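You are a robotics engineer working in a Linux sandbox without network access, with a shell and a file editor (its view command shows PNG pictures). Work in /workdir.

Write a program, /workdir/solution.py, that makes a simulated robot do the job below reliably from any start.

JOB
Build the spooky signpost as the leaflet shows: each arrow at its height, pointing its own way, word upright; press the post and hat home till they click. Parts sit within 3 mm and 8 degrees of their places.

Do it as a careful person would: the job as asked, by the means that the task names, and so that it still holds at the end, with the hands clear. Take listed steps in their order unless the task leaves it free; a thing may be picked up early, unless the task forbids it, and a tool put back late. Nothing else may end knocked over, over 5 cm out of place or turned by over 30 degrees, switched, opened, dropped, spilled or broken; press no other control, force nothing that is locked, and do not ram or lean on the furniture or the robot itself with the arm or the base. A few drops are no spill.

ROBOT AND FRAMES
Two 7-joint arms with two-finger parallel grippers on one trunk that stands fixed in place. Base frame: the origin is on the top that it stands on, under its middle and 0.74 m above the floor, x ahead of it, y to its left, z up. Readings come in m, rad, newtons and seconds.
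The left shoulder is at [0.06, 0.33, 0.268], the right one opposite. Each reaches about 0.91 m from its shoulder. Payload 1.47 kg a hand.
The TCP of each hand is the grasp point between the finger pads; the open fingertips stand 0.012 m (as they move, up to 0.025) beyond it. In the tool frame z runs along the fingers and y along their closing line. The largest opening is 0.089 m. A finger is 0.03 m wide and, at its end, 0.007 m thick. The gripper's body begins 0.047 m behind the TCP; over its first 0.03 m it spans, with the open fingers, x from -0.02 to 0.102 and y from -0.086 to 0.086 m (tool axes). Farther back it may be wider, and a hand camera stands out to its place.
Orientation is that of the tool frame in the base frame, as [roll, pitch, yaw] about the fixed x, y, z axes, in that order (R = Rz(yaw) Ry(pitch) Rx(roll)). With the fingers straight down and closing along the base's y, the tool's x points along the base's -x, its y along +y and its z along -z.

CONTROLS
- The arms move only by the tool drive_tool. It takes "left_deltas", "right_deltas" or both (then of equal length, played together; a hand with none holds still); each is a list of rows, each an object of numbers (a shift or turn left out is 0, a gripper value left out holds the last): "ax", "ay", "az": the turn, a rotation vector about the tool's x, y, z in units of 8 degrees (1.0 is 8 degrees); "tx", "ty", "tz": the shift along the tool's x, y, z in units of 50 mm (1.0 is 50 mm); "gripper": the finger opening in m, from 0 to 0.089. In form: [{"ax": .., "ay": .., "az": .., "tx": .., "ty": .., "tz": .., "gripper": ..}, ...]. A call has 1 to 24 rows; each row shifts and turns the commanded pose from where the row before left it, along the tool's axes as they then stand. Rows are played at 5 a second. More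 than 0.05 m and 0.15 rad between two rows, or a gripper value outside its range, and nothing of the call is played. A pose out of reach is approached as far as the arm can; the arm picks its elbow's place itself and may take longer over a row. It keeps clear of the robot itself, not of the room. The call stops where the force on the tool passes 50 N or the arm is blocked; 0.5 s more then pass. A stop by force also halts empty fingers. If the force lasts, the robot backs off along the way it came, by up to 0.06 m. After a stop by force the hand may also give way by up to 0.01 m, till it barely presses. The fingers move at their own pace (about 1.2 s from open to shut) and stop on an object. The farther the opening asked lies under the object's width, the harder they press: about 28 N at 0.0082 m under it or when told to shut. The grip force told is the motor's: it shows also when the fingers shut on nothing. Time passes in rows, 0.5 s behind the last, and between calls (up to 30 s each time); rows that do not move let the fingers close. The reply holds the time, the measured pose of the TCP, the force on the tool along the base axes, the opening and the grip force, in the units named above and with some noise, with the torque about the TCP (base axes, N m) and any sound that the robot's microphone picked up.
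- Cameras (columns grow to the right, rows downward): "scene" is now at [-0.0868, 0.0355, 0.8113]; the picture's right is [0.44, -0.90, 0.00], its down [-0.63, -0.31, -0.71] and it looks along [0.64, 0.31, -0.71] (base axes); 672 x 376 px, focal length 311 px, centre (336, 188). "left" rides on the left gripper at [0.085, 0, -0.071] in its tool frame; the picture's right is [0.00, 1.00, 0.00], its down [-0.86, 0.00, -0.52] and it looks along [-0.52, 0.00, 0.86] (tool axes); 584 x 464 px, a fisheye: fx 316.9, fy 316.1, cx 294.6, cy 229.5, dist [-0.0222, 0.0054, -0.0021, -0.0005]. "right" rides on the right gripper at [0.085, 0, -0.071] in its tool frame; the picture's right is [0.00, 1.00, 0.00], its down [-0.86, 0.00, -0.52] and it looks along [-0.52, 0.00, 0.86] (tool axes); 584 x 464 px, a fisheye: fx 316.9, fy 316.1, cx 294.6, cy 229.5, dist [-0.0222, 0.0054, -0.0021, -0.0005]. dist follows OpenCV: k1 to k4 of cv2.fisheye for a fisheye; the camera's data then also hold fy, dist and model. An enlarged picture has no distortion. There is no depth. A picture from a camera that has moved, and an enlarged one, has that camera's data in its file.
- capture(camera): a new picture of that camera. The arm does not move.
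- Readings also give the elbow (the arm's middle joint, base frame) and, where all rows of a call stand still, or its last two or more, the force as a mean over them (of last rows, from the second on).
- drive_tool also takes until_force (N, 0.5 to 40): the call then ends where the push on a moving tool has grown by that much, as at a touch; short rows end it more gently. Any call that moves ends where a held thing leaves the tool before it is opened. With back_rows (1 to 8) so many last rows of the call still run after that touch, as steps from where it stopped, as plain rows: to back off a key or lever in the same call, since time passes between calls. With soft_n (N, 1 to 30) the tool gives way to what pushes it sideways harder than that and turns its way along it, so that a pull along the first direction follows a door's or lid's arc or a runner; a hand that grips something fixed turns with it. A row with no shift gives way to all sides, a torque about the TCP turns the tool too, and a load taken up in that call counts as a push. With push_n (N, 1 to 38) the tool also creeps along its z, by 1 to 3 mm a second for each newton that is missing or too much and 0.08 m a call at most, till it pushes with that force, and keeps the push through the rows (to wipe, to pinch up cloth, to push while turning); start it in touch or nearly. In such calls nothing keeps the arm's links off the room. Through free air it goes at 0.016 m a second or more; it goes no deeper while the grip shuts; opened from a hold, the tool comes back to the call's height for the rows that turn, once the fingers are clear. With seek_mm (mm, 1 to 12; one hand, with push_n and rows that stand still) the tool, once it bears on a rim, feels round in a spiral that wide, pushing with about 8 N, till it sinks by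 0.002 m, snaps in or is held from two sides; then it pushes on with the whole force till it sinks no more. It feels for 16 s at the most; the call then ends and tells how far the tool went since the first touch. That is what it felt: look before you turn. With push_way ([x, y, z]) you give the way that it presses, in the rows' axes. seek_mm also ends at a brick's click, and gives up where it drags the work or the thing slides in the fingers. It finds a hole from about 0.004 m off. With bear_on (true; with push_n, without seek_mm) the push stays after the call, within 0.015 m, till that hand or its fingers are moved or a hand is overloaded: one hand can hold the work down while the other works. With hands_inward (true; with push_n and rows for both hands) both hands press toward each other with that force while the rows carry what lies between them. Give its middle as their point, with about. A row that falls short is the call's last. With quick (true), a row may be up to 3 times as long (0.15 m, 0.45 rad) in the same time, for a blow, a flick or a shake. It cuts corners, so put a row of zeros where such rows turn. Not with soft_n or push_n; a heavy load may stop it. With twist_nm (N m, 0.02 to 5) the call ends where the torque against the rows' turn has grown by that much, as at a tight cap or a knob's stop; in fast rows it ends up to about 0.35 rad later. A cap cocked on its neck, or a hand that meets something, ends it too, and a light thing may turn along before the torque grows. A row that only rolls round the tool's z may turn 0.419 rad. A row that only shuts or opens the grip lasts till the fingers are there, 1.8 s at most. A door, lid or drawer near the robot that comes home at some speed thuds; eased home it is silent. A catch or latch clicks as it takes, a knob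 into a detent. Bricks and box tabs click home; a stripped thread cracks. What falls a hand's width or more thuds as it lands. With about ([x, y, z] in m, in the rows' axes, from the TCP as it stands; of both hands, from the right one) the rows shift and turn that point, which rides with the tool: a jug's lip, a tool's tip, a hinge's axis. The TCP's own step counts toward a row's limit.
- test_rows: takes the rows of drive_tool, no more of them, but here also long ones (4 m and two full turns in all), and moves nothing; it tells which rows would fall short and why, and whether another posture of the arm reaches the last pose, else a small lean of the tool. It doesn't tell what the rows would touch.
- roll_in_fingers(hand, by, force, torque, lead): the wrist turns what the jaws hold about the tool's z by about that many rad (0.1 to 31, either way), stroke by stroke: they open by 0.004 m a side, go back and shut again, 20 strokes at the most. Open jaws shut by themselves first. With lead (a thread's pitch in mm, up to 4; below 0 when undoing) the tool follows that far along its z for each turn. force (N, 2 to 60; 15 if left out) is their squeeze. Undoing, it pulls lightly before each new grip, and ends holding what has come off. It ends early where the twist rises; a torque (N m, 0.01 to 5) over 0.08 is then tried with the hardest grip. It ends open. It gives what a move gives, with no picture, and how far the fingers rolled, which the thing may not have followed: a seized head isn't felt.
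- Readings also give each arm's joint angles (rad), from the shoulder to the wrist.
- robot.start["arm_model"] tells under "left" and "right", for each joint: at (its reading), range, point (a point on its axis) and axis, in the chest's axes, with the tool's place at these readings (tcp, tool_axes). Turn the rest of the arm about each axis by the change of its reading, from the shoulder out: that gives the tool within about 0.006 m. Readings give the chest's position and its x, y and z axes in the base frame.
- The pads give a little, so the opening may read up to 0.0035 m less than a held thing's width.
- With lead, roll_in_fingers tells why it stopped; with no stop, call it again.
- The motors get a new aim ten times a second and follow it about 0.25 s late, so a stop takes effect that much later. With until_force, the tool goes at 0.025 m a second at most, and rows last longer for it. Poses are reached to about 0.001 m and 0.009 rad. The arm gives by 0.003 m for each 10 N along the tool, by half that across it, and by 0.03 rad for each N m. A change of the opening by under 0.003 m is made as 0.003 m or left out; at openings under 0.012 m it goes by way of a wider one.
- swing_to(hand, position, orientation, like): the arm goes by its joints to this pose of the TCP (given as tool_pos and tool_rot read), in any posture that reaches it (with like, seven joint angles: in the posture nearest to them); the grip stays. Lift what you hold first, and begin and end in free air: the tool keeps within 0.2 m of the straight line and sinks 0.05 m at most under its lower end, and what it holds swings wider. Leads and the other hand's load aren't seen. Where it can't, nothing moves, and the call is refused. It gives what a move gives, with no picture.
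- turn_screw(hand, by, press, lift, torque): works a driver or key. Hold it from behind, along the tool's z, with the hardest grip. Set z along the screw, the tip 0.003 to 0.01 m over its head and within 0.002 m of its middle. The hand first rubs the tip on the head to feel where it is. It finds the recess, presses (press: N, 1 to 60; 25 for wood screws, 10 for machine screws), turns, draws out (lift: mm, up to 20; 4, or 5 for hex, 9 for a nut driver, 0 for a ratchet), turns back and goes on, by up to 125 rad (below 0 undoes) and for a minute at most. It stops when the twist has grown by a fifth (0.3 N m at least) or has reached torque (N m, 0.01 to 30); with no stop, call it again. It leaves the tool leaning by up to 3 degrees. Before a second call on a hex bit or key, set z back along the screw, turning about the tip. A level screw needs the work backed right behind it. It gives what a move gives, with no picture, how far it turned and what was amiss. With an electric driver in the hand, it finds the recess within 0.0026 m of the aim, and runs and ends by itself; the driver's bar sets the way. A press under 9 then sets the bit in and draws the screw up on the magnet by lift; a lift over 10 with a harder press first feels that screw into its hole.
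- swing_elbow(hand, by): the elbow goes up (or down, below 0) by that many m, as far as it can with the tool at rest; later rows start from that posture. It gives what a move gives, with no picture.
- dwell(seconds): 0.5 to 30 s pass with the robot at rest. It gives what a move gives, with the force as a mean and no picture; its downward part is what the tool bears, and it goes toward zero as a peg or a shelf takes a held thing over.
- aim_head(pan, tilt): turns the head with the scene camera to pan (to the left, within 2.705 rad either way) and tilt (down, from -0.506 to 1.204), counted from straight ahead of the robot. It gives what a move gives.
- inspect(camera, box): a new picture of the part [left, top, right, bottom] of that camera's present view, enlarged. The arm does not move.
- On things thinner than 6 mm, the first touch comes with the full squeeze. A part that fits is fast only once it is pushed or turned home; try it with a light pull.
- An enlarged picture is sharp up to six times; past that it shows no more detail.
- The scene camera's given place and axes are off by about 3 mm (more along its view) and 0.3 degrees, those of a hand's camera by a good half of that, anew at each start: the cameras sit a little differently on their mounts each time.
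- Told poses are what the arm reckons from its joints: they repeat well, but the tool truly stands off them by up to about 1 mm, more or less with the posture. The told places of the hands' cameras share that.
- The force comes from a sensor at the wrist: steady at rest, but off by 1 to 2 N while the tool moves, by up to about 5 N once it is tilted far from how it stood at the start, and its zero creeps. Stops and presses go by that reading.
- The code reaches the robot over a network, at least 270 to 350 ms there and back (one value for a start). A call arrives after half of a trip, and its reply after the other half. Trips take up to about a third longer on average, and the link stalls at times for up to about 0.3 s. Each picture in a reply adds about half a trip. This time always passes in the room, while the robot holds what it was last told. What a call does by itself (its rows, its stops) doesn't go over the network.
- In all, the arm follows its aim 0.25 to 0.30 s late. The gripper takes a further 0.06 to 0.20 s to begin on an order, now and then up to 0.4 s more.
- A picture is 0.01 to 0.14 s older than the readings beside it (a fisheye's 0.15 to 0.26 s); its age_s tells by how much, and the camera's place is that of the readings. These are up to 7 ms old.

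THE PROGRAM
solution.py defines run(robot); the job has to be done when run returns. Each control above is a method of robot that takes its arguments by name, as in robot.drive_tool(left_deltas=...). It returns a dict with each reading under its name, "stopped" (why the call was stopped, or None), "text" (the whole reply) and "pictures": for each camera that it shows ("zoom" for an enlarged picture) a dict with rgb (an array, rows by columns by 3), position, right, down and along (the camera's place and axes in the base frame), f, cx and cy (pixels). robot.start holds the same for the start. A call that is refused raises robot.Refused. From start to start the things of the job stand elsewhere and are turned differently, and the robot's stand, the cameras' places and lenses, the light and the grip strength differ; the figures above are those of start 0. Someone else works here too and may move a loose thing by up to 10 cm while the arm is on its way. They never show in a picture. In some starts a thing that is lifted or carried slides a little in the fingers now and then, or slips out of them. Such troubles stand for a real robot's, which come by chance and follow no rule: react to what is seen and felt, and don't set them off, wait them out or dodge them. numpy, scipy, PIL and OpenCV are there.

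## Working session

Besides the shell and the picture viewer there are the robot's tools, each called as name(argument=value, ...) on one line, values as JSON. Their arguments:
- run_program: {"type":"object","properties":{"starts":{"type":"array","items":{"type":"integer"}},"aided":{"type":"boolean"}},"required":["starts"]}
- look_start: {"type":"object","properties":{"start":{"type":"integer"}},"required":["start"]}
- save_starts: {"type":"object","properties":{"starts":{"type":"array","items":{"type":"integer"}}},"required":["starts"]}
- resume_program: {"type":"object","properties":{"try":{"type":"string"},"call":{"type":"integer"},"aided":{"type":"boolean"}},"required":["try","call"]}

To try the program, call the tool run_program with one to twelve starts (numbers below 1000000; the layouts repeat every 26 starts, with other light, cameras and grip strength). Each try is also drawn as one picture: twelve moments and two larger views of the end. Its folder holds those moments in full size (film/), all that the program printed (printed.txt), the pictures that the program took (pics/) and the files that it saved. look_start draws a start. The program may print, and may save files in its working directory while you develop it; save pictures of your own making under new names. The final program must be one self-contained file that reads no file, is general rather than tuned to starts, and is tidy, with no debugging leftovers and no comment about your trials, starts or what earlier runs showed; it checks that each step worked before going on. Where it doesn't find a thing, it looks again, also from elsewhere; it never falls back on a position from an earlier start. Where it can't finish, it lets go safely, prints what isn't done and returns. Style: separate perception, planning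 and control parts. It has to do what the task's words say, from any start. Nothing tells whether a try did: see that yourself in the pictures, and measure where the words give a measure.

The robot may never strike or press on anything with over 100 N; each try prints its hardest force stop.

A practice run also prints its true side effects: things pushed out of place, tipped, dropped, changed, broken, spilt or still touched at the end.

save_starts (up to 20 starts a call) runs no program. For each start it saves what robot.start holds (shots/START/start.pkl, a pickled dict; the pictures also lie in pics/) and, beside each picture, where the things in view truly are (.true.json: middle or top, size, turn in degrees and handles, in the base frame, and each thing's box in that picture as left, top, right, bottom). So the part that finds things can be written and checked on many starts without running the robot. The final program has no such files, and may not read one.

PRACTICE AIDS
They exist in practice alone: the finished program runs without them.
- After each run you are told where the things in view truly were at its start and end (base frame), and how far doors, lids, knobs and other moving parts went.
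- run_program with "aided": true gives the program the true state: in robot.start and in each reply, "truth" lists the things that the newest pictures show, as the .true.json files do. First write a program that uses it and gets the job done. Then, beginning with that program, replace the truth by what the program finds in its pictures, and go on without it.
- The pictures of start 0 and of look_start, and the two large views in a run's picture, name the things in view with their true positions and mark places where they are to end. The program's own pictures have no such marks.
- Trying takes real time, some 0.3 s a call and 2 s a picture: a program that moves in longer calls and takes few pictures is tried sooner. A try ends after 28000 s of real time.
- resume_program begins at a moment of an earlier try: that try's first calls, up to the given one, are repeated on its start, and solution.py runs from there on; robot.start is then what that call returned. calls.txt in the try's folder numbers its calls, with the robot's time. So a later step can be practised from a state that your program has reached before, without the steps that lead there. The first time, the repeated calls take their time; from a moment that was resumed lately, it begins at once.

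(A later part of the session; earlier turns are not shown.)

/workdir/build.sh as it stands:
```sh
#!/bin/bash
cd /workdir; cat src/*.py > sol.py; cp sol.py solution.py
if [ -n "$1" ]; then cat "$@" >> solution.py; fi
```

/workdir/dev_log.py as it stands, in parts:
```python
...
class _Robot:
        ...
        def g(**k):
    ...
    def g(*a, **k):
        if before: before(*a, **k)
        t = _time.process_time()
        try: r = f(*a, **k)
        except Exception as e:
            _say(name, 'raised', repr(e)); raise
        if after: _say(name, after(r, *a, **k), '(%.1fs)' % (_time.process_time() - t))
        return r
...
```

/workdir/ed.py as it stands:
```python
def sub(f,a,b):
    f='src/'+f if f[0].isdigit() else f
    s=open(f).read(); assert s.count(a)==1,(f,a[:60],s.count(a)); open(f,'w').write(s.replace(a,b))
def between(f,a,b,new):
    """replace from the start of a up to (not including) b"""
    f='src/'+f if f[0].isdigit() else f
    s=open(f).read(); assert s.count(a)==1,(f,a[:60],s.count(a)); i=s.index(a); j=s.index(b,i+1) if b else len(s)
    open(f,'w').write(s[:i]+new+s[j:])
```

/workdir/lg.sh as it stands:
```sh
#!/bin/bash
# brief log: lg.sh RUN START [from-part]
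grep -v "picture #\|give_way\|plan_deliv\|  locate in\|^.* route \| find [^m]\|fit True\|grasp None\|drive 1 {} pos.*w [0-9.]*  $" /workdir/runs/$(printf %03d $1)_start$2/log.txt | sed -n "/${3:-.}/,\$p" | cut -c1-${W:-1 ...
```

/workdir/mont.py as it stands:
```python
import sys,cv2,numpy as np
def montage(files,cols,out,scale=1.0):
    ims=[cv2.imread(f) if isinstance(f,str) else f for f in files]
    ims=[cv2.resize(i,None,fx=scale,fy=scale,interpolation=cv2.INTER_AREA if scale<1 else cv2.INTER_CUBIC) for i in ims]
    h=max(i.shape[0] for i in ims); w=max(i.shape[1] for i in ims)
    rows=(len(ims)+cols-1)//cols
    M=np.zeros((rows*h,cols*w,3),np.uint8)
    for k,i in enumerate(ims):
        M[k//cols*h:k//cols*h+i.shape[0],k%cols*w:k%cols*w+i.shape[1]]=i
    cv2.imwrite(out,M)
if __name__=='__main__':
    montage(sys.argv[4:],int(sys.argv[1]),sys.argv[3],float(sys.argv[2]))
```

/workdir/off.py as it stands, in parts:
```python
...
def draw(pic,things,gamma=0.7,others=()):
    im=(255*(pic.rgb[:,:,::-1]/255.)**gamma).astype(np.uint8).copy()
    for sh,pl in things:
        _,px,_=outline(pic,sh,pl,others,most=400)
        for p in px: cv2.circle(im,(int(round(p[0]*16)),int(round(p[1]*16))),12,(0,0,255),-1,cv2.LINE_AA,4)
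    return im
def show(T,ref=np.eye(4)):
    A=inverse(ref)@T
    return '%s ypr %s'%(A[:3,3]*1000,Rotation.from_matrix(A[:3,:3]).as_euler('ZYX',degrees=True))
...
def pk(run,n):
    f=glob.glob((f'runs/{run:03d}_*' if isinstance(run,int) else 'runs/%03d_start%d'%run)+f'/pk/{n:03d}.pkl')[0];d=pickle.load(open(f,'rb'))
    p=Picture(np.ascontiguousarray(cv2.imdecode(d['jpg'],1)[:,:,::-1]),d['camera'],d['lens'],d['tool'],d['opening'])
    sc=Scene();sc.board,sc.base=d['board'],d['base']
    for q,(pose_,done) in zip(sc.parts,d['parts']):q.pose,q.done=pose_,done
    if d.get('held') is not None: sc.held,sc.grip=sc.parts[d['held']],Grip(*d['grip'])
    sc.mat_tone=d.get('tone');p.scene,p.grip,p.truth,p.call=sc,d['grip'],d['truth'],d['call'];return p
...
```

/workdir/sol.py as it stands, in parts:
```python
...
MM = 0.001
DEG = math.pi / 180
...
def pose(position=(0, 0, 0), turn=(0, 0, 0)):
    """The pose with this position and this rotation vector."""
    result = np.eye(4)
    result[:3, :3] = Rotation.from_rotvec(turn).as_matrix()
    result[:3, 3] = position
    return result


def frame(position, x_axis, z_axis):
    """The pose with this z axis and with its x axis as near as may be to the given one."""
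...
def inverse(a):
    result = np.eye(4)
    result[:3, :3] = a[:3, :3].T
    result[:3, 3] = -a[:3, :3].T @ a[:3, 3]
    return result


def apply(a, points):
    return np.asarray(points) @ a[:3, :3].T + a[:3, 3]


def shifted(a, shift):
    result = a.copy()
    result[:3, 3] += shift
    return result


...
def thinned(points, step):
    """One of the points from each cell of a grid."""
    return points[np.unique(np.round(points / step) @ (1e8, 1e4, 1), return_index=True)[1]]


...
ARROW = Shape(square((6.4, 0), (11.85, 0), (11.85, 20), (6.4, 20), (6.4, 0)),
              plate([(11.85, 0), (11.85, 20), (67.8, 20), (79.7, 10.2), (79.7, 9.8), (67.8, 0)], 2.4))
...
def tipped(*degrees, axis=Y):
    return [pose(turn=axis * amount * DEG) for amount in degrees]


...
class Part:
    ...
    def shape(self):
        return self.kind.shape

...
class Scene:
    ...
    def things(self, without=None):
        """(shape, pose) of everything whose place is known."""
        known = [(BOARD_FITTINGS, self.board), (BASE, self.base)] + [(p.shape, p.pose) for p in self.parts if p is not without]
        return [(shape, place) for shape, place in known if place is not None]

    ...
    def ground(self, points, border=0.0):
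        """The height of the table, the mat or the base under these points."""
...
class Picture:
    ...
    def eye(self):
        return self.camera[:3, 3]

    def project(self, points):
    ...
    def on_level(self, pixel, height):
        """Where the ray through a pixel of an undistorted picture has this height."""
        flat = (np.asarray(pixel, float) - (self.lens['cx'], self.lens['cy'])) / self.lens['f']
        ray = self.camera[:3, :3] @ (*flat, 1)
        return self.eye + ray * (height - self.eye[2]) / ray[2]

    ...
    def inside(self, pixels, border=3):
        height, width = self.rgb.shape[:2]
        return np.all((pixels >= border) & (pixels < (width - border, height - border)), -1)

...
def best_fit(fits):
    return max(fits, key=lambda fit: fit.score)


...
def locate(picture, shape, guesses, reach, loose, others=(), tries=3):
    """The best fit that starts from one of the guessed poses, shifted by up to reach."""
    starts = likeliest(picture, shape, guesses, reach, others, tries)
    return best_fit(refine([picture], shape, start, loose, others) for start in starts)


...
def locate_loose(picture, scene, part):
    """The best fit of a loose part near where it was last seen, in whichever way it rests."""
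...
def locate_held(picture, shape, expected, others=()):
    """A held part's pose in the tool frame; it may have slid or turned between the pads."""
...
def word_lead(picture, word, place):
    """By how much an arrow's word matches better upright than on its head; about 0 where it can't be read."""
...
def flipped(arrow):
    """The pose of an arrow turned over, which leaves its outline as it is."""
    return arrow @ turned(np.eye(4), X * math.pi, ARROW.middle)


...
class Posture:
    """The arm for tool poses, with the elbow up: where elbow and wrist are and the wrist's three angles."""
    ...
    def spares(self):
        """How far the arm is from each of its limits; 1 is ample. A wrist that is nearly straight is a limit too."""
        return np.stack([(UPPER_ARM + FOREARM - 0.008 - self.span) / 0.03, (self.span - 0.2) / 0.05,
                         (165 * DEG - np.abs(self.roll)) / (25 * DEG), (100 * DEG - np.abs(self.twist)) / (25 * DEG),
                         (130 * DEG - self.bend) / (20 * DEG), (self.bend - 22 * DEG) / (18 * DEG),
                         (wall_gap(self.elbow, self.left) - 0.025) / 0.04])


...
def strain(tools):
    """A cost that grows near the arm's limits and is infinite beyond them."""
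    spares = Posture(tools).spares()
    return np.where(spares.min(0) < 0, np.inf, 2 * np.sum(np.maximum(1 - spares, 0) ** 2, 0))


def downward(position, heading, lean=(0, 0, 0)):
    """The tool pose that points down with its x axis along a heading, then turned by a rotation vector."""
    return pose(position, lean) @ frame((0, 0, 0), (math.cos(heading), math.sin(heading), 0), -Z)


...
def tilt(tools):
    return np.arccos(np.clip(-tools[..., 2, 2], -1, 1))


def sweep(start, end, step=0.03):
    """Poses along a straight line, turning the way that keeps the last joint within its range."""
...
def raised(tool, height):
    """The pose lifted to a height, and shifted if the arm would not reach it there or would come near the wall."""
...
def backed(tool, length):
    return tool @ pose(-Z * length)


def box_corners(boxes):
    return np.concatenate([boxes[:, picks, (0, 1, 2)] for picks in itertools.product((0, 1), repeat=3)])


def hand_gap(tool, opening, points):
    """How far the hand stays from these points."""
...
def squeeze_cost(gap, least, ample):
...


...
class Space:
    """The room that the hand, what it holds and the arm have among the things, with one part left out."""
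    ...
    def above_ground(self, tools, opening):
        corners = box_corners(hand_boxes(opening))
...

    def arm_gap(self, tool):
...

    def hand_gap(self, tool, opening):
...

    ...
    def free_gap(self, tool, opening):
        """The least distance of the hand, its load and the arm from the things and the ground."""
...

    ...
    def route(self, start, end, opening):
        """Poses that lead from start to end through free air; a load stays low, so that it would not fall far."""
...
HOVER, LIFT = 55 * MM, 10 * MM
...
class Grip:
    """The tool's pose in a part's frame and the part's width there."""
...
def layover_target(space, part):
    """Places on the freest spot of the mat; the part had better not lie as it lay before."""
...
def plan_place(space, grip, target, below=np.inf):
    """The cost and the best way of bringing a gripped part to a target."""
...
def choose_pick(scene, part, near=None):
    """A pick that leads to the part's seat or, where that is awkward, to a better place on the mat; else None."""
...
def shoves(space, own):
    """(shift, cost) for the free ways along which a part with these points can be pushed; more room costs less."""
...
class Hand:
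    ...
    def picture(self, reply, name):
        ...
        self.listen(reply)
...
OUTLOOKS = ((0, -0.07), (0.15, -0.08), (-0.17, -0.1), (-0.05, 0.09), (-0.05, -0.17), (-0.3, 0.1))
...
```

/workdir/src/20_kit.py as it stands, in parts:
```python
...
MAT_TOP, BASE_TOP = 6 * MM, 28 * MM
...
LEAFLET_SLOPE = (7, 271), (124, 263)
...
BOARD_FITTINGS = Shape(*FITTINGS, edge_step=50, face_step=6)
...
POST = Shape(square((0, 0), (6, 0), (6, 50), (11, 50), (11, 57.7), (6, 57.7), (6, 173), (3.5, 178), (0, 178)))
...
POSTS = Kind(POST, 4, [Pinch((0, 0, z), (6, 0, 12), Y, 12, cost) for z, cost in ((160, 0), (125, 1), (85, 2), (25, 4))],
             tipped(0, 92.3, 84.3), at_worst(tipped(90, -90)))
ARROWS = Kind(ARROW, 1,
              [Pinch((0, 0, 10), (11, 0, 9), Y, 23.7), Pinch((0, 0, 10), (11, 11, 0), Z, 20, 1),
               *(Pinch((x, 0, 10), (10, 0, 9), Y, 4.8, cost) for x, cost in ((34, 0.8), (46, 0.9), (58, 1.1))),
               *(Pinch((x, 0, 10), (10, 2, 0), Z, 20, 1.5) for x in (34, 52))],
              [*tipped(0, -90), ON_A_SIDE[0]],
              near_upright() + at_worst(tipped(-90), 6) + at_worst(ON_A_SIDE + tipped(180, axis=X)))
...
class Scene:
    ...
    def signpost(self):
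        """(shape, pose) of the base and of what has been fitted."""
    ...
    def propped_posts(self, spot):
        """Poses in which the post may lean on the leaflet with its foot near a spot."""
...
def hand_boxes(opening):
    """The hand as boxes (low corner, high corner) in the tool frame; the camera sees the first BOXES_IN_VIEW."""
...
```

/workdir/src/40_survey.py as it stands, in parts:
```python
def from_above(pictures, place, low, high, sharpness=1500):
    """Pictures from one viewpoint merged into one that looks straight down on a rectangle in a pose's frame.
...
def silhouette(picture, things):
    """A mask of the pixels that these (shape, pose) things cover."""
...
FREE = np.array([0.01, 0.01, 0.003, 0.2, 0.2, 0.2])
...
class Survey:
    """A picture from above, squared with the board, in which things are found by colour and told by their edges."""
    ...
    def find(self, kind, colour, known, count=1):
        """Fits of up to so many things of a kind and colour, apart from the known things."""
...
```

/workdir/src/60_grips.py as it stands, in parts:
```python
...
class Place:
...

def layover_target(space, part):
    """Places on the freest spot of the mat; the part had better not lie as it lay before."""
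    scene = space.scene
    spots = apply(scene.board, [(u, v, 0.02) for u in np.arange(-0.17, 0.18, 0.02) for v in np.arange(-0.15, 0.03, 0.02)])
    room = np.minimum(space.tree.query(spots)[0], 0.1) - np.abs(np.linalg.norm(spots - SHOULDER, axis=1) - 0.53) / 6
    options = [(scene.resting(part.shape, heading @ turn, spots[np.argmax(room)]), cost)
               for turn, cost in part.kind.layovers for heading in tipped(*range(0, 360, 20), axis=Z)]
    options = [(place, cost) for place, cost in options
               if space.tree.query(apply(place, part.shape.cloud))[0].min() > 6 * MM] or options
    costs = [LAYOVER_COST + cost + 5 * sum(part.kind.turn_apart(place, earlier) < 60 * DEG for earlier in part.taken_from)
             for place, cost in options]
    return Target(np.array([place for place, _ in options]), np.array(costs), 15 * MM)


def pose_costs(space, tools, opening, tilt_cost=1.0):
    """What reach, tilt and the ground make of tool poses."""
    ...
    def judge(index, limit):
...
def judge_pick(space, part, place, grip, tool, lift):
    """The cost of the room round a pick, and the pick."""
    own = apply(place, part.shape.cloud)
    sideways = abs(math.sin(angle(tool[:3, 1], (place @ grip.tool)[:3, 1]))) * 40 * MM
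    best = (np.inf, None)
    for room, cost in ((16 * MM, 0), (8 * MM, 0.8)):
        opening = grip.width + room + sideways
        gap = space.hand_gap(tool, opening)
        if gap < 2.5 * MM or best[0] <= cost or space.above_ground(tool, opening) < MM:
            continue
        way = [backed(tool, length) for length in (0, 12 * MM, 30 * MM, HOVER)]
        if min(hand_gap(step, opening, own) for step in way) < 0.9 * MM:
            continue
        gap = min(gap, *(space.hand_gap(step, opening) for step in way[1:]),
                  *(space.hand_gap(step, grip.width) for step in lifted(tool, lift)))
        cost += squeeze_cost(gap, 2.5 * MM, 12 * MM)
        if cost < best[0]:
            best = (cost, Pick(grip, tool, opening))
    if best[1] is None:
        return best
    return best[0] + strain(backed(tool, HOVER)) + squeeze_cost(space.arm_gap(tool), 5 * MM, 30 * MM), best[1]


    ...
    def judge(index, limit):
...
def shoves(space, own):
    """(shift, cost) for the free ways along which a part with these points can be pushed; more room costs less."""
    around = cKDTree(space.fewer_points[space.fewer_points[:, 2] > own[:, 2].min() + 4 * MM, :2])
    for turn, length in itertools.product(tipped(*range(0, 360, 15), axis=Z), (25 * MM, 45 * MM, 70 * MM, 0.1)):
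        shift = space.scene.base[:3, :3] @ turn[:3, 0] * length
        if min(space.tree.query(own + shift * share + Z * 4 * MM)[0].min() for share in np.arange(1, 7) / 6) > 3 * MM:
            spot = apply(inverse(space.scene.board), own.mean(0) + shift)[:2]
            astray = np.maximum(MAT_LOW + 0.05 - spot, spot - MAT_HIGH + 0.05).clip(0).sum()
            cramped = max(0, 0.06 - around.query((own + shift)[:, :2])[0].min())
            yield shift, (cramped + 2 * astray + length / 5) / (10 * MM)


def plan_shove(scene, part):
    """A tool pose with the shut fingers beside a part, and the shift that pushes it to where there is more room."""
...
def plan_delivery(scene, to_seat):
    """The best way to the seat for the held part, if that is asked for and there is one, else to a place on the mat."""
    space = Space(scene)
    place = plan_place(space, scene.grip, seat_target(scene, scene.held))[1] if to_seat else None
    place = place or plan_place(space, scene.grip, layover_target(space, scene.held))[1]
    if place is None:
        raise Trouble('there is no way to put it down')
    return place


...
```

```bash
cd /workdir; W=150 ./lg.sh 32 113 "INJECT drop purple" | head -12; grep -n -B2 "choose_pick None" runs/032_start113/log.txt | head -4 | cut -c1-140; echo; W=150 ./lg.sh 32 112 "INJECT drop yellow" | head -12; grep "picture #" runs/032_start112/log.txt | tail -45 | head -12 | tr '\n' ' '; echo; W=150 ./lg.sh 32 109 "INJECT drop green" | head -32
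```

```text
 935.5 c500 INJECT drop purple arrow at [91.3 25.  77.5] ypr[-90.2   0.2   0.1]
 938.4 c502 fit raised Slipped('it slipped out of the fingers (injected)')
 956.2 c512 look_at_seat None (1.7s)
 956.2 c512 check False (1.7s)
 961.4 c521 note_board [-0.1  0.8 -6. ] ypr[ 0.1 -0.   0. ] (0.0s)
 970.2 c523 locate_loose 0.93 [603.9 483.6   5.9] ypr[-55.2  -0.1  -0.3] ERR[-1.7  0.8 -0. ] tilt 0.3/0.0 (3.3s)
 970.2 c523 word_lead 0.40 (0.0s)
 970.2 c523 choose_pick None (1.9s)
 970.2 c523 plan_shove raised Trouble('there is no way to grip it or to shove it')
 970.2 c523 grasp raised Trouble('there is no way to grip it or to shove it')
 979.4 c526 locate_loose 0.92 [604.  483.5   5.9] ypr[-55.2  -0.1  -0.3] ERR[-1.6  0.7 -0. ] tilt 0.3/0.0 (3.4s)
 979.4 c526 word_lead 0.40 (0.0s)
516- 970.2 c523 locate_loose 0.93 [603.9 483.6   5.9] ypr[-55.2  -0.1  -0.3] ERR[-1.7  0.8 -0. ] tilt 0.3/0.0 (3.3s)
517- 970.2 c523 word_lead 0.40 (0.0s)
518: 970.2 c523 choose_pick None (1.9s)
--

1277.8 c704 INJECT drop yellow arrow at [ 78.   10.9 213.9] ypr[90.  -0.1  0.2]
1280.9 c706 fit raised Slipped('it slipped out of the fingers (injected)')
1299.4 c716 look_at_seat None (1.5s)
1299.4 c716 check False (1.5s)
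1305.9 c725 note_board [ 0.8  0.2 -6. ] ypr[-0.2  0.   0. ] (0.0s)
1316.0 c733 note_board [ 0.3 -0.3 -6. ] ypr[-0.1  0.   0. ] (0.0s)
1334.1 c741 note_board [ 2.   1.1 -6. ] ypr[-0.1  0.   0. ] (0.0s)
1342.2 c749 note_board [ 1.8 -0.2 -6. ] ypr[-0.1  0.   0. ] (0.0s)
1357.8 c758 note_board [ 0.6  0.6 -6. ] ypr[-0.2  0.   0. ] (0.0s)
1368.2 c767 note_board [ 0.9 -0.6 -6. ] ypr[-0.1  0.   0. ] (0.0s)
1368.2 c767 grasp raised Hopeless('it is not to be seen')
1368.2 c767 complete raised Hopeless('it is not to be seen')
1286.5 c710 picture #151 (0.0s) 1299.4 c715 picture #152 (0.0s) 1299.4 c716 picture #153 (0.0s) 1305.9 c719 picture #154 (0.0s) 1305.9 c720 picture #155 (0.0s) 1305.9 c721 picture #156 (0.0s) 1305.9 c722 picture #157 (0.0s) 1305.9 c723 picture #158 (0.0s) 1305.9 c724 picture #159 (0.0s) 1305.9 c725 picture #160 (0.0s) 1316.0 c727 picture #161 (0.0s) 1316.0 c728 picture #162 (0.0s) 
 332.8 c196 INJECT drop green arrow at [-123.5  -81.3   54.6] ypr[89.7 -8.5  1.2]
 335.9 c198 fit raised Slipped('it slipped out of the fingers (injected)')
 347.9 c206 look_at_seat None (1.9s)
 347.9 c206 check False (1.9s)
 356.0 c216 note_board [-0.3  1.3 -6. ] ypr[-0.2 -0.   0. ] (0.0s)
 370.3 c218 locate_loose 0.94 [474.3 261.8  19.3] ypr[133.8   7.8  90.4] ERR[ 0.2  1.  -0.4] tilt 90.4/90.0 (0.2s)
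 370.3 c218 word_lead -0.20 (0.0s)
 370.3 c218 choose_pick w20 open 43 tilt 49 cost 3.1 inpart [ 37.1 -22.4  10. ] ypr[-140.   -0.   90.] (2.2s)
 374.8 c219 grasp raised Trouble('there is no clear way')
 379.4 c222 locate_loose 0.94 [488.2 275.6  19.1] ypr[133.8   7.7 -89.5] ERR[-0.3  1.  -0.4] tilt 89.6/90.0 (0.2s)
 379.4 c222 word_lead 0.19 (0.0s)
 379.4 c222 choose_pick w20 open 43 tilt 49 cost 3.1 inpart [ 37.1 -22.4  10. ] ypr[-140.   -0.   90.] (2.3s)
 384.0 c223 grasp raised Trouble('there is no clear way')
 388.7 c226 locate_loose 0.94 [488.2 275.7  19.1] ypr[133.8   7.7 -89.5] ERR[-0.3  1.  -0.4] tilt 89.5/90.0 (0.2s)
 388.7 c226 word_lead 0.20 (0.0s)
 388.7 c226 choose_pick w20 open 43 tilt 49 cost 3.1 inpart [ 37.1 -22.4  10. ] ypr[-140.   -0.   90.] (2.1s)
 393.5 c227 grasp raised Trouble('there is no clear way')
 398.1 c230 locate_loose 0.93 [488.2 275.7  19.1] ypr[133.8   7.7 -89.5] ERR[-0.3  1.1 -0.4] tilt 89.6/90.0 (0.2s)
 398.1 c230 word_lead 0.20 (0.0s)
 398.1 c230 plan_shove [491.7 301.5  35.4] ypr[-61.2  20.  180. ] tilt 20 shift [-21.9 -12.    0. ] (2.9s)
 413.9 c236 grasp raised Trouble('it could not be gripped where it lay')
 418.2 c239 locate_loose 0.96 [461.  253.6  19.4] ypr[124.1   7.9  90.1] ERR[-0.5  1.1 -0.3] tilt 90.1/90.0 (4.3s)
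 418.2 c239 word_lead -0.23 (0.0s)
 418.2 c239 choose_pick w20 open 36 tilt 38 cost 3.1 inpart [ 54.  -23.4  10. ] ypr[-150.   -0.   90.] (2.2s)
 427.8 c241 look_again [477.6 264.8  19.3] ypr[124.    7.9 -89.9] ERR[-0.5  1.1 -0.4] tilt 89.9/90.0 (0.3s)
 427.8 c241 choose_pick w20 open 36 tilt 38 cost 3.4 inpart [ 54.6 -24.5  10. ] ypr[-150.   -0.   90.] (2.1s)
 445.3 c250 grasp False (9.2s)
 448.5 c253 locate_held 0.98 change [-1.4 -1.6  1. ] ypr[ 0.7  1.3 -0.2] ERR[-0.2  1.2  0.9] tilt 90.1/90.0 (1.5s)
 460.1 c258 locate_held 0.97 change [ 0.   1.8 -0.1] ypr[-1.3 -0.1  0. ] ERR[-0.6  0.8 -0.7] tilt 90.0/90.0 (0.3s)
 479.7 c271 lower True at [ 0.3 -0.3  0.4] slide 0 (0.1s)
 481.2 c272 fit False (2.9s)
 492.6 c279 locate_loose 0.92 [444.2 283.1  17.8] ypr[ 105.5  -89.5 -105.5] ERR[-0.9  1.4 -0.3] tilt 90.1/90.0 (3.0s)
```

View /workdir/runs/032_start112/film.png

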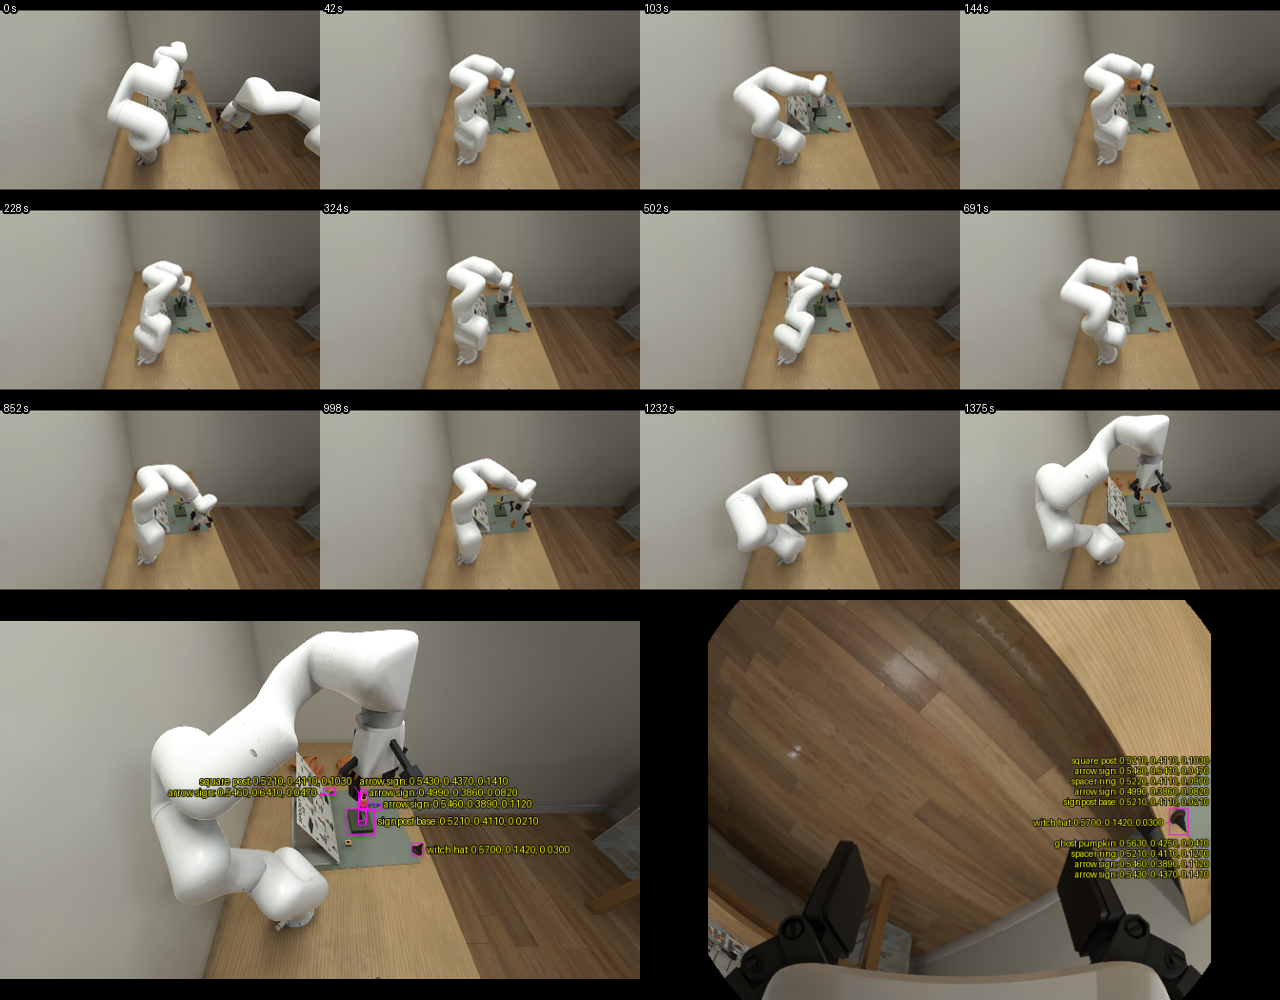

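```bash
cd /workdir && W=150 ./lg.sh 32 106 "INJECT drop yellow" | head -24; grep -B3 "plan_shove raised" runs/032_start113/log.txt | head -1;  grep -B5 "plan_shove raised" runs/032_start113/log.txt | grep picture | head -1; grep -B6 "no clear way" runs/032_start109/log.txt | grep picture | head -2;  grep -B4 "no way to put" runs/032_start106/log.txt | grep picture | head -2
```

```text
1081.2 c634 INJECT drop yellow arrow at [75.2 65.2 94.6] ypr[89.8  0.   0.1]
1084.1 c636 fit raised Slipped('it slipped out of the fingers (injected)')
1102.2 c646 look_at_seat None (1.6s)
1102.2 c646 check False (1.6s)
1108.7 c655 note_board [-0.5  1.6 -6. ] ypr[ 0.1 -0.  -0. ] (0.0s)
1119.2 c657 locate_loose 0.95 [567.9 510.8  21.3] ypr[149.9 -16.7  90.1] ERR[-0.2 -0.2 -0. ] tilt 90.1/90.0 (3.5s)
1119.2 c657 word_lead 0.27 (0.0s)
1119.2 c657 choose_pick w20 open 36 tilt 17 cost 1.8 inpart [34.  19.2 10. ] ypr[-180.    0.  -90.] (54.9s)
1151.1 c659 look_again [568.1 511.1  21. ] ypr[150.1 -16.8  89.5] ERR[-0.1 -0.1 -0. ] tilt 89.5/90.0 (0.3s)
1151.1 c659 choose_pick w20 open 36 tilt 17 cost 1.8 inpart [34.  19.2 10. ] ypr[-180.    0.  -90.] (55.3s)
1191.8 c665 grasp False (118.3s)
1195.0 c668 locate_held 0.90 change [-1.6 -0.1  0.1] ypr[-0.   0.1  0.4] ERR[-0.4  0.7 -0.6] tilt 89.9/90.0 (0.2s)
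1195.0 c668 fit raised Trouble('there is no way to put it down')
1201.5 c669   drive 21 {'until_force': 5.0} pos [560.8 526.5  48.5] F [ 0.1 -0.6 -0.4] w 20.0 STOP the force on the tool changed by as much as was as 
1221.9 c680 look_at_seat None (1.4s)
1221.9 c680 check False (1.4s)
1227.3 c689 note_board [-0.8  1.6 -6. ] ypr[ 0.2 -0.  -0. ] (0.0s)
1237.5 c691 locate_loose 0.94 [577.5 505.1  19.3] ypr[150.1  -7.   90.1] ERR[-0.7  0.6  0.4] tilt 90.1/90.0 (0.7s)
1237.5 c691 word_lead 0.30 (0.0s)
1237.5 c691 choose_pick w20 open 36 tilt 7 cost 1.8 inpart [34.  19.2 10. ] ypr[-180.    0.  -90.] (15.2s)
1257.1 c694 look_again [577.6 505.2  19.1] ypr[150.1  -7.   89.9] ERR[-0.7  0.6  0.3] tilt 89.9/90.0 (0.3s)
1257.1 c694 choose_pick w20 open 36 tilt 7 cost 1.8 inpart [34.  19.2 10. ] ypr[-180.    0.  -90.] (15.6s)
1284.0 c701 grasp False (35.8s)
1287.2 c704 locate_held 0.89 change [-1.4 -0.5  0.2] ypr[ 0.2  0.2 -0.1] ERR[-1.   0.7  0. ] tilt 90.1/90.0 (0.3s)
 970.2 c523 locate_loose 0.93 [603.9 483.6   5.9] ypr[-55.2  -0.1  -0.3] ERR[-1.7  0.8 -0. ] tilt 0.3/0.0 (3.3s)
 970.2 c523 picture #135 (0.0s)
 370.3 c218 picture #65 (0.0s)
 379.4 c222 picture #66 (0.0s)
1195.0 c668 picture #158 (0.0s)
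```

```bash
cd /workdir && ./build.sh && cat > t_tmp.py <<'E'
from off import *
import time
p=pk((32,109),66);sc=p.scene;part=sc.parts[2];o=p.opening
part.pose=locate_loose(p,sc,part).pose
if word_lead(p,part.word,part.pose)<0: part.pose=flipped(part.pose)
pick=choose_pick(sc,part);sp=Space(sc);end=backed(pick.tool,HOVER)
for name,t in (('start',p.tool),('end',end)):
    P=Posture(t);print(name,show(t,sc.board),'tilt %.0f'%(tilt(t)/DEG),'hand %.0f arm %.0f ground %.0f free %.0f'%(hand_gap(t,o,sp.fewer_points)*1000,sp.arm_gap(t)*1000,sp.above_ground(t,o)*1000,sp.free_gap(t,o)*1000),P.spares(),'roll %.0f twist %.0f bend %.0f'%(P.roll/DEG,P.twist/DEG,P.bend/DEG))
for h in (0,0.1,0.2):
  print(h)
  for t in sweep(shifted(p.tool,Z*h),shifted(end,Z*h),0.015)[::3]:
    P=Posture(t);print('tilt %.0f'%(tilt(t)/DEG),'free %.0f'%(sp.free_gap(t,o)*1000),P.spares(),'roll %.0f twist %.0f bend %.0f'%(P.roll/DEG,P.twist/DEG,P.bend/DEG))
for h in np.arange(0,0.3,0.03):
    t=end;u=raised(t,t[2,3]+h);print('up %.0f'%(h*1000),'hand %.0f free %.0f'%(hand_gap(u,o,sp.fewer_points)*1000,sp.free_gap(u,o)*1000),'%.2f'%Posture(u).spares().min(),end=' | ')
try: print(len(sp.route(p.tool,end,o)))
except Trouble as e: print(e)
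p=pk((32,106),158);sc=p.scene;sp=Space(sc);print(show(sc.grip.tool))
fit=locate_held(p,ARROW,inverse(sc.grip.tool),sc.things());g=Grip(inverse(fit.pose),p.opening);print(show(g.tool))
tg=layover_target(sp,sc.held)
for grip in (sc.grip,g):
    tools=tg.poses@grip.tool;ok=tilt(tools)<75*DEG
    print(len(tools),ok.sum(),np.sort(sp.above_ground(tools[ok],grip.width))[::-1][:40:6]*1000,plan_place(sp,grip,tg)[0])
E
python3 t_tmp.py
```

```text
start [-153.75  -64.12  118.39] ypr [-118.58    4.78  179.6 ] tilt 5 hand 25 arm 268 ground 100 free 25 [9.33 3.22 4.17 3.77 4.17 1.36 4.31] roll -61 twist -6 bend 47
end [-132.14    6.23   72.52] ypr [-89.41 -47.74 169.35] tilt 49 hand 25 arm 0 ground 42 free 0 [11.76  1.76  1.15  0.99  3.99  1.57  3.09] roll -136 twist 75 bend 50
0
tilt 1 free 25 [10.01  2.81  4.    4.    4.45  1.05  3.96] roll -65 twist 0 bend 41
tilt 17 free 25 [11.51  1.91  3.06  2.85  5.    0.45  3.36] roll -88 twist 29 bend 30
tilt 33 free 25 [11.9   1.68  1.87  1.55  4.77  0.7   3.19] roll -118 twist 61 bend 35
tilt 49 free 0 [11.76  1.76  1.15  0.99  3.99  1.57  3.09] roll -136 twist 75 bend 50
0.1
tilt 1 free 25 [8.7  3.6  4.   4.   3.57 2.04 3.  ] roll -65 twist 0 bend 59
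tilt 17 free 25 [10.45  2.55  3.45  3.22  4.09  1.45  2.17] roll -79 twist 19 bend 48
tilt 33 free 25 [11.49  1.93  2.65  2.25  4.12  1.42  1.96] roll -99 twist 44 bend 48
tilt 49 free 25 [11.83  1.72  1.94  1.53  3.61  1.99  2.18] roll -117 twist 62 bend 58
0.2
tilt 1 free 25 [6.73 4.78 4.   4.   2.73 2.97 2.68] roll -65 twist 0 bend 75
tilt 17 free 25 [8.53 3.7  3.65 3.36 3.25 2.39 1.72] roll -74 twist 16 bend 65
tilt 33 free 25 [9.91 2.87 3.11 2.57 3.38 2.25 1.45] roll -87 twist 36 bend 62
tilt 49 free 25 [10.75  2.37  2.55  1.86  3.06  2.6   1.73] roll -101 twist 53 bend 69
up 0 hand 25 free 0 0.99 | up 30 hand 25 free 8 1.16 | up 60 hand 25 free 12 1.33 | up 90 hand 25 free 21 1.48 | up 120 hand 25 free 25 1.61 | up 150 hand 25 free 25 1.72 | up 180 hand 25 free 25 1.79 | up 210 hand 25 free 25 1.71 | up 240 hand 25 free 25 1.67 | up 270 hand 25 free 25 1.65 | there is no clear way
[34.13 19.1  10.  ] ypr [-180.    0.  -90.]
[35.69 19.29  9.78] ypr [-179.99    0.07  -89.56]
90 18 [1.29 1.29 1.29] inf
90 18 [1.13 1.13 1.13] inf
```

```bash
cd /workdir && cat > t_tmp2.py <<'E'
from ed import *
sub('60_grips.py','''    return best[0] + strain(backed(tool, HOVER)) + squeeze_cost(space.arm_gap(tool), 5 * MM, 30 * MM), best[1]
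''','''    hover = backed(tool, HOVER)
    return best[0] + strain(hover) + squeeze_cost(min(map(space.arm_gap, (tool, hover))), 5 * MM, 30 * MM), best[1]
''')
sub('60_grips.py','''def layover_target(space, part):
    """Places on the freest spot of the mat; the part had better not lie as it lay before."""''','''def layover_target(space, part, fall=0.0):
    """Places on, or a short fall above, the freest spot of the mat; the part had better not lie as it lay before."""''')
sub('60_grips.py','np.array([place for place, _ in options]), np.array(costs), 15 * MM)','np.array([shifted(place, Z * fall) for place, _ in options]), np.array(costs), 15 * MM)')
sub('60_grips.py','''    place = place or plan_place(space, scene.grip, layover_target(space, scene.held))[1]
''','''    for fall in (0, 4 * MM, 12 * MM):
        place = place or plan_place(space, scene.grip, layover_target(space, scene.held, fall))[1]
''')
between('60_grips.py','''    for turn, length in itertools.product(tipped(*range(0, 360, 15), axis=Z), (25''','''            astray =''','''    scene, berth = space.scene, min(3 * MM, space.tree.query(own + Z * 4 * MM)[0].min() - MM)
    for turn, length in itertools.product(tipped(*range(0, 360, 15), axis=Z), (25 * MM, 45 * MM, 70 * MM, 0.1)):
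        shift = scene.base[:3, :3] @ turn[:3, 0] * length
        swept = np.concatenate(np.linspace(own, own + shift, 7)[1:]) + Z * 4 * MM
        if space.tree.query(swept)[0].min() > berth and np.all(swept[:, 2] > scene.ground(swept, border=-2 * MM)):
            spot = apply(inverse(scene.board), own.mean(0) + shift)[:2]
''')
E
python3 t_tmp2.py; ./build.sh; cat > t_tmp.py <<'E'
from off import *
import time
p=pk((32,113),135);sc=p.scene;part=sc.parts[4]
part.pose=locate_loose(p,sc,part).pose;print(show(part.pose,sc.board))
for k in range(3):
    t=time.time();s,d=plan_shove(sc,part);print(show(s,sc.board),tilt(s)/DEG,sc.board[:3,:3].T@d*1000,time.time()-t)
    part.pose=shifted(part.pose,d)
    if choose_pick(sc,part): print('ok');break
for n in range(154,190):
    q=pk((32,112),n)
    t=np.array([0.546,0.641,0.047]);px=q.project(t)
    if 'dist' not in q.lens and q.inside(px,40): print(n,px)
E
python3 t_tmp.py
```

```text
[82.05 22.05  5.94] ypr [-100.38   -0.06   -0.27]Traceback (most recent call last):
  File "/workdir/t_tmp.py", line 6, in <module>
    t=time.time();s,d=plan_shove(sc,part);print(show(s,sc.board),tilt(s)/DEG,sc.board[:3,:3].T@d*1000,time.time()-t)
                      ~~~~~~~~~~^^^^^^^^^
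  File "/workdir/sol.py", line 1570, in plan_shove
    raise Trouble('there is no way to grip it or to shove it')
sol.Trouble: there is no way to grip it or to shove it
```

```bash
cd /workdir && cat > t_tmp.py <<'E'
from off import *
import time
p=pk((32,113),135);sc=p.scene;part=sc.parts[4]
part.pose=locate_loose(p,sc,part).pose;print(show(part.pose,sc.board),show(sc.base,sc.board))
for q in sc.parts: print(q.name,q.done,None if q.pose is None else show(q.pose,sc.board))
space, own = Space(sc, part), thinned(apply(part.pose, part.shape.cloud), 2.5 * MM)
print(space.tree.query(own + Z * 4 * MM)[0].min())
for s,c in shoves(space,own): print((sc.board[:3,:3].T@s*1000).round(),round(c,1),end='; ')
ims=[draw(p,[(ARROW,part.pose)])]
for n in range(154,190):
    q=pk((32,112),n)
    t=np.array([0.546,0.641,0.047]);px=q.project(t)
    if 'dist' not in q.lens and q.inside(px,40): print(n,px);ims.append(draw(q,[]))
montage([cv2.resize(i,(500,500)) for i in ims[:3]],3,'v/a.png',1)
E
python3 t_tmp.py
```

```text
[82.05 22.05  5.94] ypr [-100.38   -0.06   -0.27] [-0.41 -1.43  6.  ] ypr [ 0.09  0.   -0.  ]
post True [-0.41 -1.43 14.  ] ypr [ 0.09  0.   -0.  ]
pumpkin True [ 37.62 -25.37  28.  ] ypr [0.47 0.   0.  ]
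green arrow True [-0.41 -1.43 72.  ] ypr [-179.76   -0.     -0.  ]
first ring True [-0.41 -1.43 92.  ] ypr [0.09 0.   0.  ]
purple arrow False [82.05 22.05  5.94] ypr [-100.38   -0.06   -0.27]
second ring False [-197.51   72.62    6.  ] ypr [-45.19  -0.85  -0.4 ]
orange arrow False [-239.36  -54.21    4.82] ypr [-99.38   3.14  14.07]
third ring False [-211.55 -194.4     6.  ] ypr [-45.2   -0.5    0.93]
yellow arrow False [160.15  22.43   5.97] ypr [-153.53   -0.03   -0.28]
hat False [  -1.47 -102.55    6.04] ypr [-45.19  -0.21  -0.06]
0.001055833173740879
[25.  0. -0.] 6.5; [70.  0. -0.] 7.4; [100.   0.  -0.] 8.0; [24.  7. -0.] 6.5; [43. 12. -0.] 6.9; [68. 18. -0.] 7.4; [97. 26. -0.] 8.0; [22. 13. -0.] 6.5; [39. 23. -0.] 6.9; [61. 35. -0.] 7.4; [87. 50. -0.] 8.0; [18. 18. -0.] 6.5; [32. 32. -0.] 6.9; [49. 50. -0.] 7.4; [71. 71. -0.] 7.9; [12. 22. -0.] 6.3; [22. 39. -0.] 6.9; [35. 61. -0.] 6.8; [50. 87. -0.] 7.7; [ 6. 24. -0.] 5.8; [12. 43. -0.] 6.2; [18. 68. -0.] 5.5; [26. 97. -0.] 8.0; [-0. 25. -0.] 6.4; [-0. 45. -0.] 6.8; [-0. 70. -0.] 7.3; [ -0. 100.  -0.] 8.0; [  0. -25.   0.] 6.5; [  0. -45.   0.] 6.8; [  0. -70.   0.] 7.0; [   0. -100.    0.] 6.4; [  7. -24.   0.] 6.5; [ 12. -43.   0.] 6.9; [ 18. -68.   0.] 5.5; [ 26. -97.   0.] 4.6; [ 13. -22.   0.] 6.5; [ 23. -39.   0.] 6.9; [ 35. -61.   0.] 5.8; [ 50. -87.   0.] 3.4; [ 18. -18.   0.] 6.5; [ 32. -32.   0.] 6.9; [ 50. -49.   0.] 6.1; [ 71. -71.   0.] 3.9; [ 22. -12.  -0.] 6.5; [ 39. -22.  -0.] 6.9; [ 61. -35.  -0.] 6.9; [ 87. -50.  -0.] 5.9; [24. -6. -0.] 6.5; [ 43. -12.  -0.] 6.9; [ 68. -18.  -0.] 7.4; [ 97. -26.  -0.] 7.7; 180 [157.86 263.96]
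```

View /workdir/v/a.png

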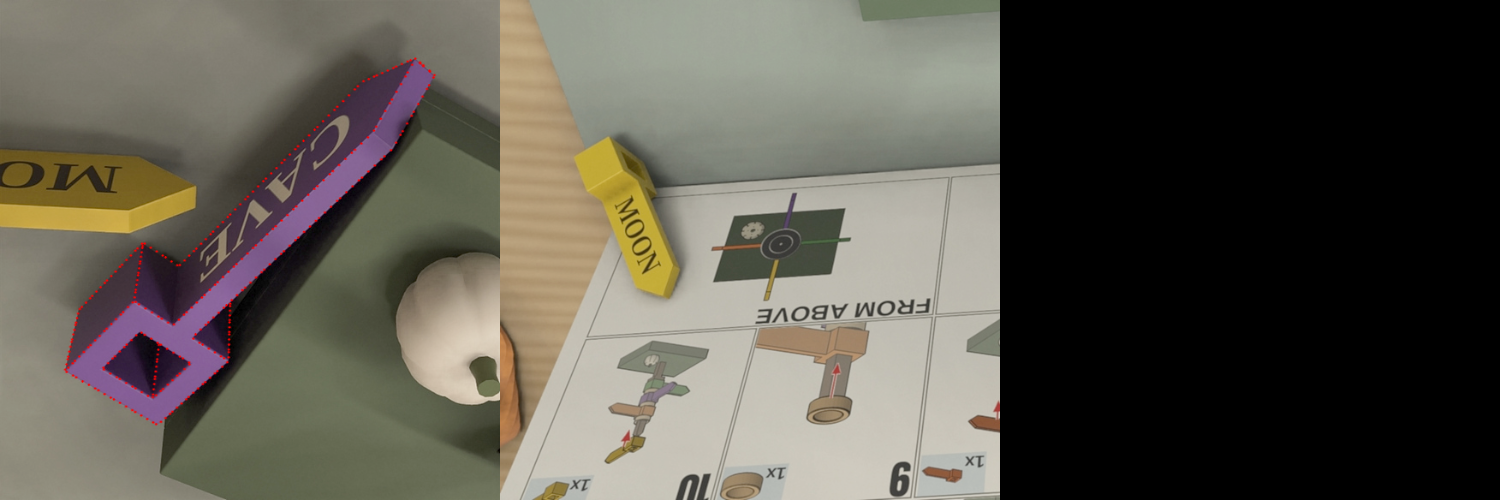

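```bash
cd /workdir && cat > t_tmp2.py <<'E'
from ed import *
between('60_grips.py','''    foot, corners = np.r_[own.mean(0)''','''    def judge(index, _):
        start, shift, _ = options''','''    foot, corners = np.r_[own.mean(0)[:2], own[:, 2].min() + 2.5 * MM], box_corners(hand_boxes(0))
    stances = []
    for side, askew, pitch in itertools.product(range(0, 360, 90), (0, -20, 20), (0, 20, -20, 40, -40, 55, -55, 65, 74)):
        tool = downward((0, 0, 0), (side + askew) * DEG) @ pose(turn=Y * pitch * DEG)
        points = apply(tool, corners)
        lowest = points[points[:, 2] < points[:, 2].min() + 0.1 * MM].mean(0)
        stances += [(shifted(tool, Y * aside * MM - lowest), abs(askew) / 15 + abs(aside) / 5) for aside in (0, -5, 5, -10, 10)]
    options = [(line @ tool, shift, cost + more) for shift, cost in shoves(space, own)
               for line in [frame(foot, shift, Z)] for tool, more in stances]
    bounds = pose_costs(space, np.reshape([tool for tool, _, _ in options], (-1, 4, 4)), 0, 0.5) + [cost for *_, cost in options]

''')
between('20_kit.py','    def propped_posts(self','\n\ndef fingertip','''    def propped(self, shape, spot):
        """Poses in which a long shape may lean on the leaflet with its lower end near a spot."""
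        length, axis = np.max(shape.high - shape.low), np.eye(3)[np.argmax(shape.high - shape.low)]
        uprights = [roll @ inverse(frame(shape.middle - way * length / 2, Y, way))
                    for way in (axis, -axis) for roll in tipped(*range(0, 90 if shape is POST else 180, 30), axis=Z)]
        foot, tilts, poses = apply(inverse(self.board), spot + Z * 4 * MM), np.arange(85) * DEG, []
        for heading in np.arange(10, 171, 4 if shape is POST else 10) * DEG:
            ways = np.column_stack([np.outer(np.sin(tilts), (math.cos(heading), math.sin(heading))), np.cos(tilts)])
            tops = (foot + length * ways) / MM
            touching = ways[tops[:, 1] + 5 > np.interp(tops[:, 2], *LEAFLET_SLOPE)]
            poses += [self.board @ frame(foot, X, way) @ upright for way in touching[:1] for upright in uprights]
        return poses
''')
between('40_survey.py','            if kind is POSTS and fit.score < 0.7:','            covered = silhouette(self.picture, [(shape, fit.pose)])','''            if shape.long and fit.score < 0.7:
                foot = self.picture.on_level(pixels[pixels[:, 1] > pixels[:, 1].max() - 10 * MM * self.scale].mean(0), MAT_TOP)
                if guesses := self.scene.propped(shape, foot):
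                    fit = best_fit([fit, locate(self.picture, shape, guesses, 15 * MM, FREE, known, tries=5)])
''')
E
python3 t_tmp2.py; ./build.sh; cat t_lean.py; cat > t_tmp.py <<'E'
from off import *
import time
p=pk((32,113),135);sc=p.scene;part=sc.parts[4]
part.pose=locate_loose(p,sc,part).pose;print(show(part.pose,sc.board))
for k in range(3):
    t=time.time();s,d=plan_shove(sc,part);print(show(s,sc.board),tilt(s)/DEG,sc.board[:3,:3].T@d*1000,time.time()-t)
    part.pose=shifted(part.pose,d)
    if choose_pick(sc,part): print('ok');break
for k,o in enumerate(OUTLOOKS):
    ps=[pk((32,112),n) for n in range(154+7*k,161+7*k)];sc=ps[0].scene;spot=np.r_[o,0];t=time.time()
    s=Survey(from_above(ps,sc.board,spot[:2]-(0.33,0.21),spot[:2]+(0.33,0.21)),sc)
    print(o,[(round(f.score,2),apply(f.pose,ARROW.middle)*1000) for f in s.find(ARROWS,'yellow',[(BOARD_FITTINGS,sc.board),*sc.signpost()])],time.time()-t)
E
python3 t_tmp.py
```

```text
from off import *
def survey_of(run,n,outlook=(0,-.07)):
    ps=[pk(run,i) for i in range(n,n+7)];sc=ps[-1].scene;spot=np.array(outlook)
    return Survey(from_above(ps,sc.board,spot-(.33,.21),spot+(.33,.21)),sc),ps
if __name__=='__main__':
    s,ps=survey_of((21,61),21);print([t for t in ps[0].truth if 'post' in t['name'] and 'square' in t['name']],show(s.scene.board))
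    montage([bgr(s.picture),cv2.cvtColor((s.likeness('brown')*255).astype(np.uint8),cv2.COLOR_GRAY2BGR)],2,'v/b.png',.8)
[82.05 22.05  5.94] ypr [-100.38   -0.06   -0.27]
[88.01 54.46 32.41] ypr [-89.91   0.   180.  ] 0.00011459665254114654 [  0.04 -25.     0.  ] 10.042051076889038
[ 88.39 -85.33  32.41] ypr [ 90.09   0.   180.  ] 0.00011459665254114654 [-0.04 25.   -0.  ] 11.842256546020508
[88.01 54.46 32.41] ypr [-89.91   0.   180.  ] 0.00011459665254114654 [  0.04 -25.     0.  ] 9.572056293487549
(0, -0.07) [] 6.902204751968384
(0.15, -0.08) [] 13.506442546844482
(-0.17, -0.1) [] 0.6550543308258057
(-0.05, 0.09) [(np.float64(0.9), array([547.42, 644.83,  40.39]))] 6.535845756530762
(-0.05, -0.17) [] 0.6745560169219971
(-0.3, 0.1) [] 0.5963528156280518
```

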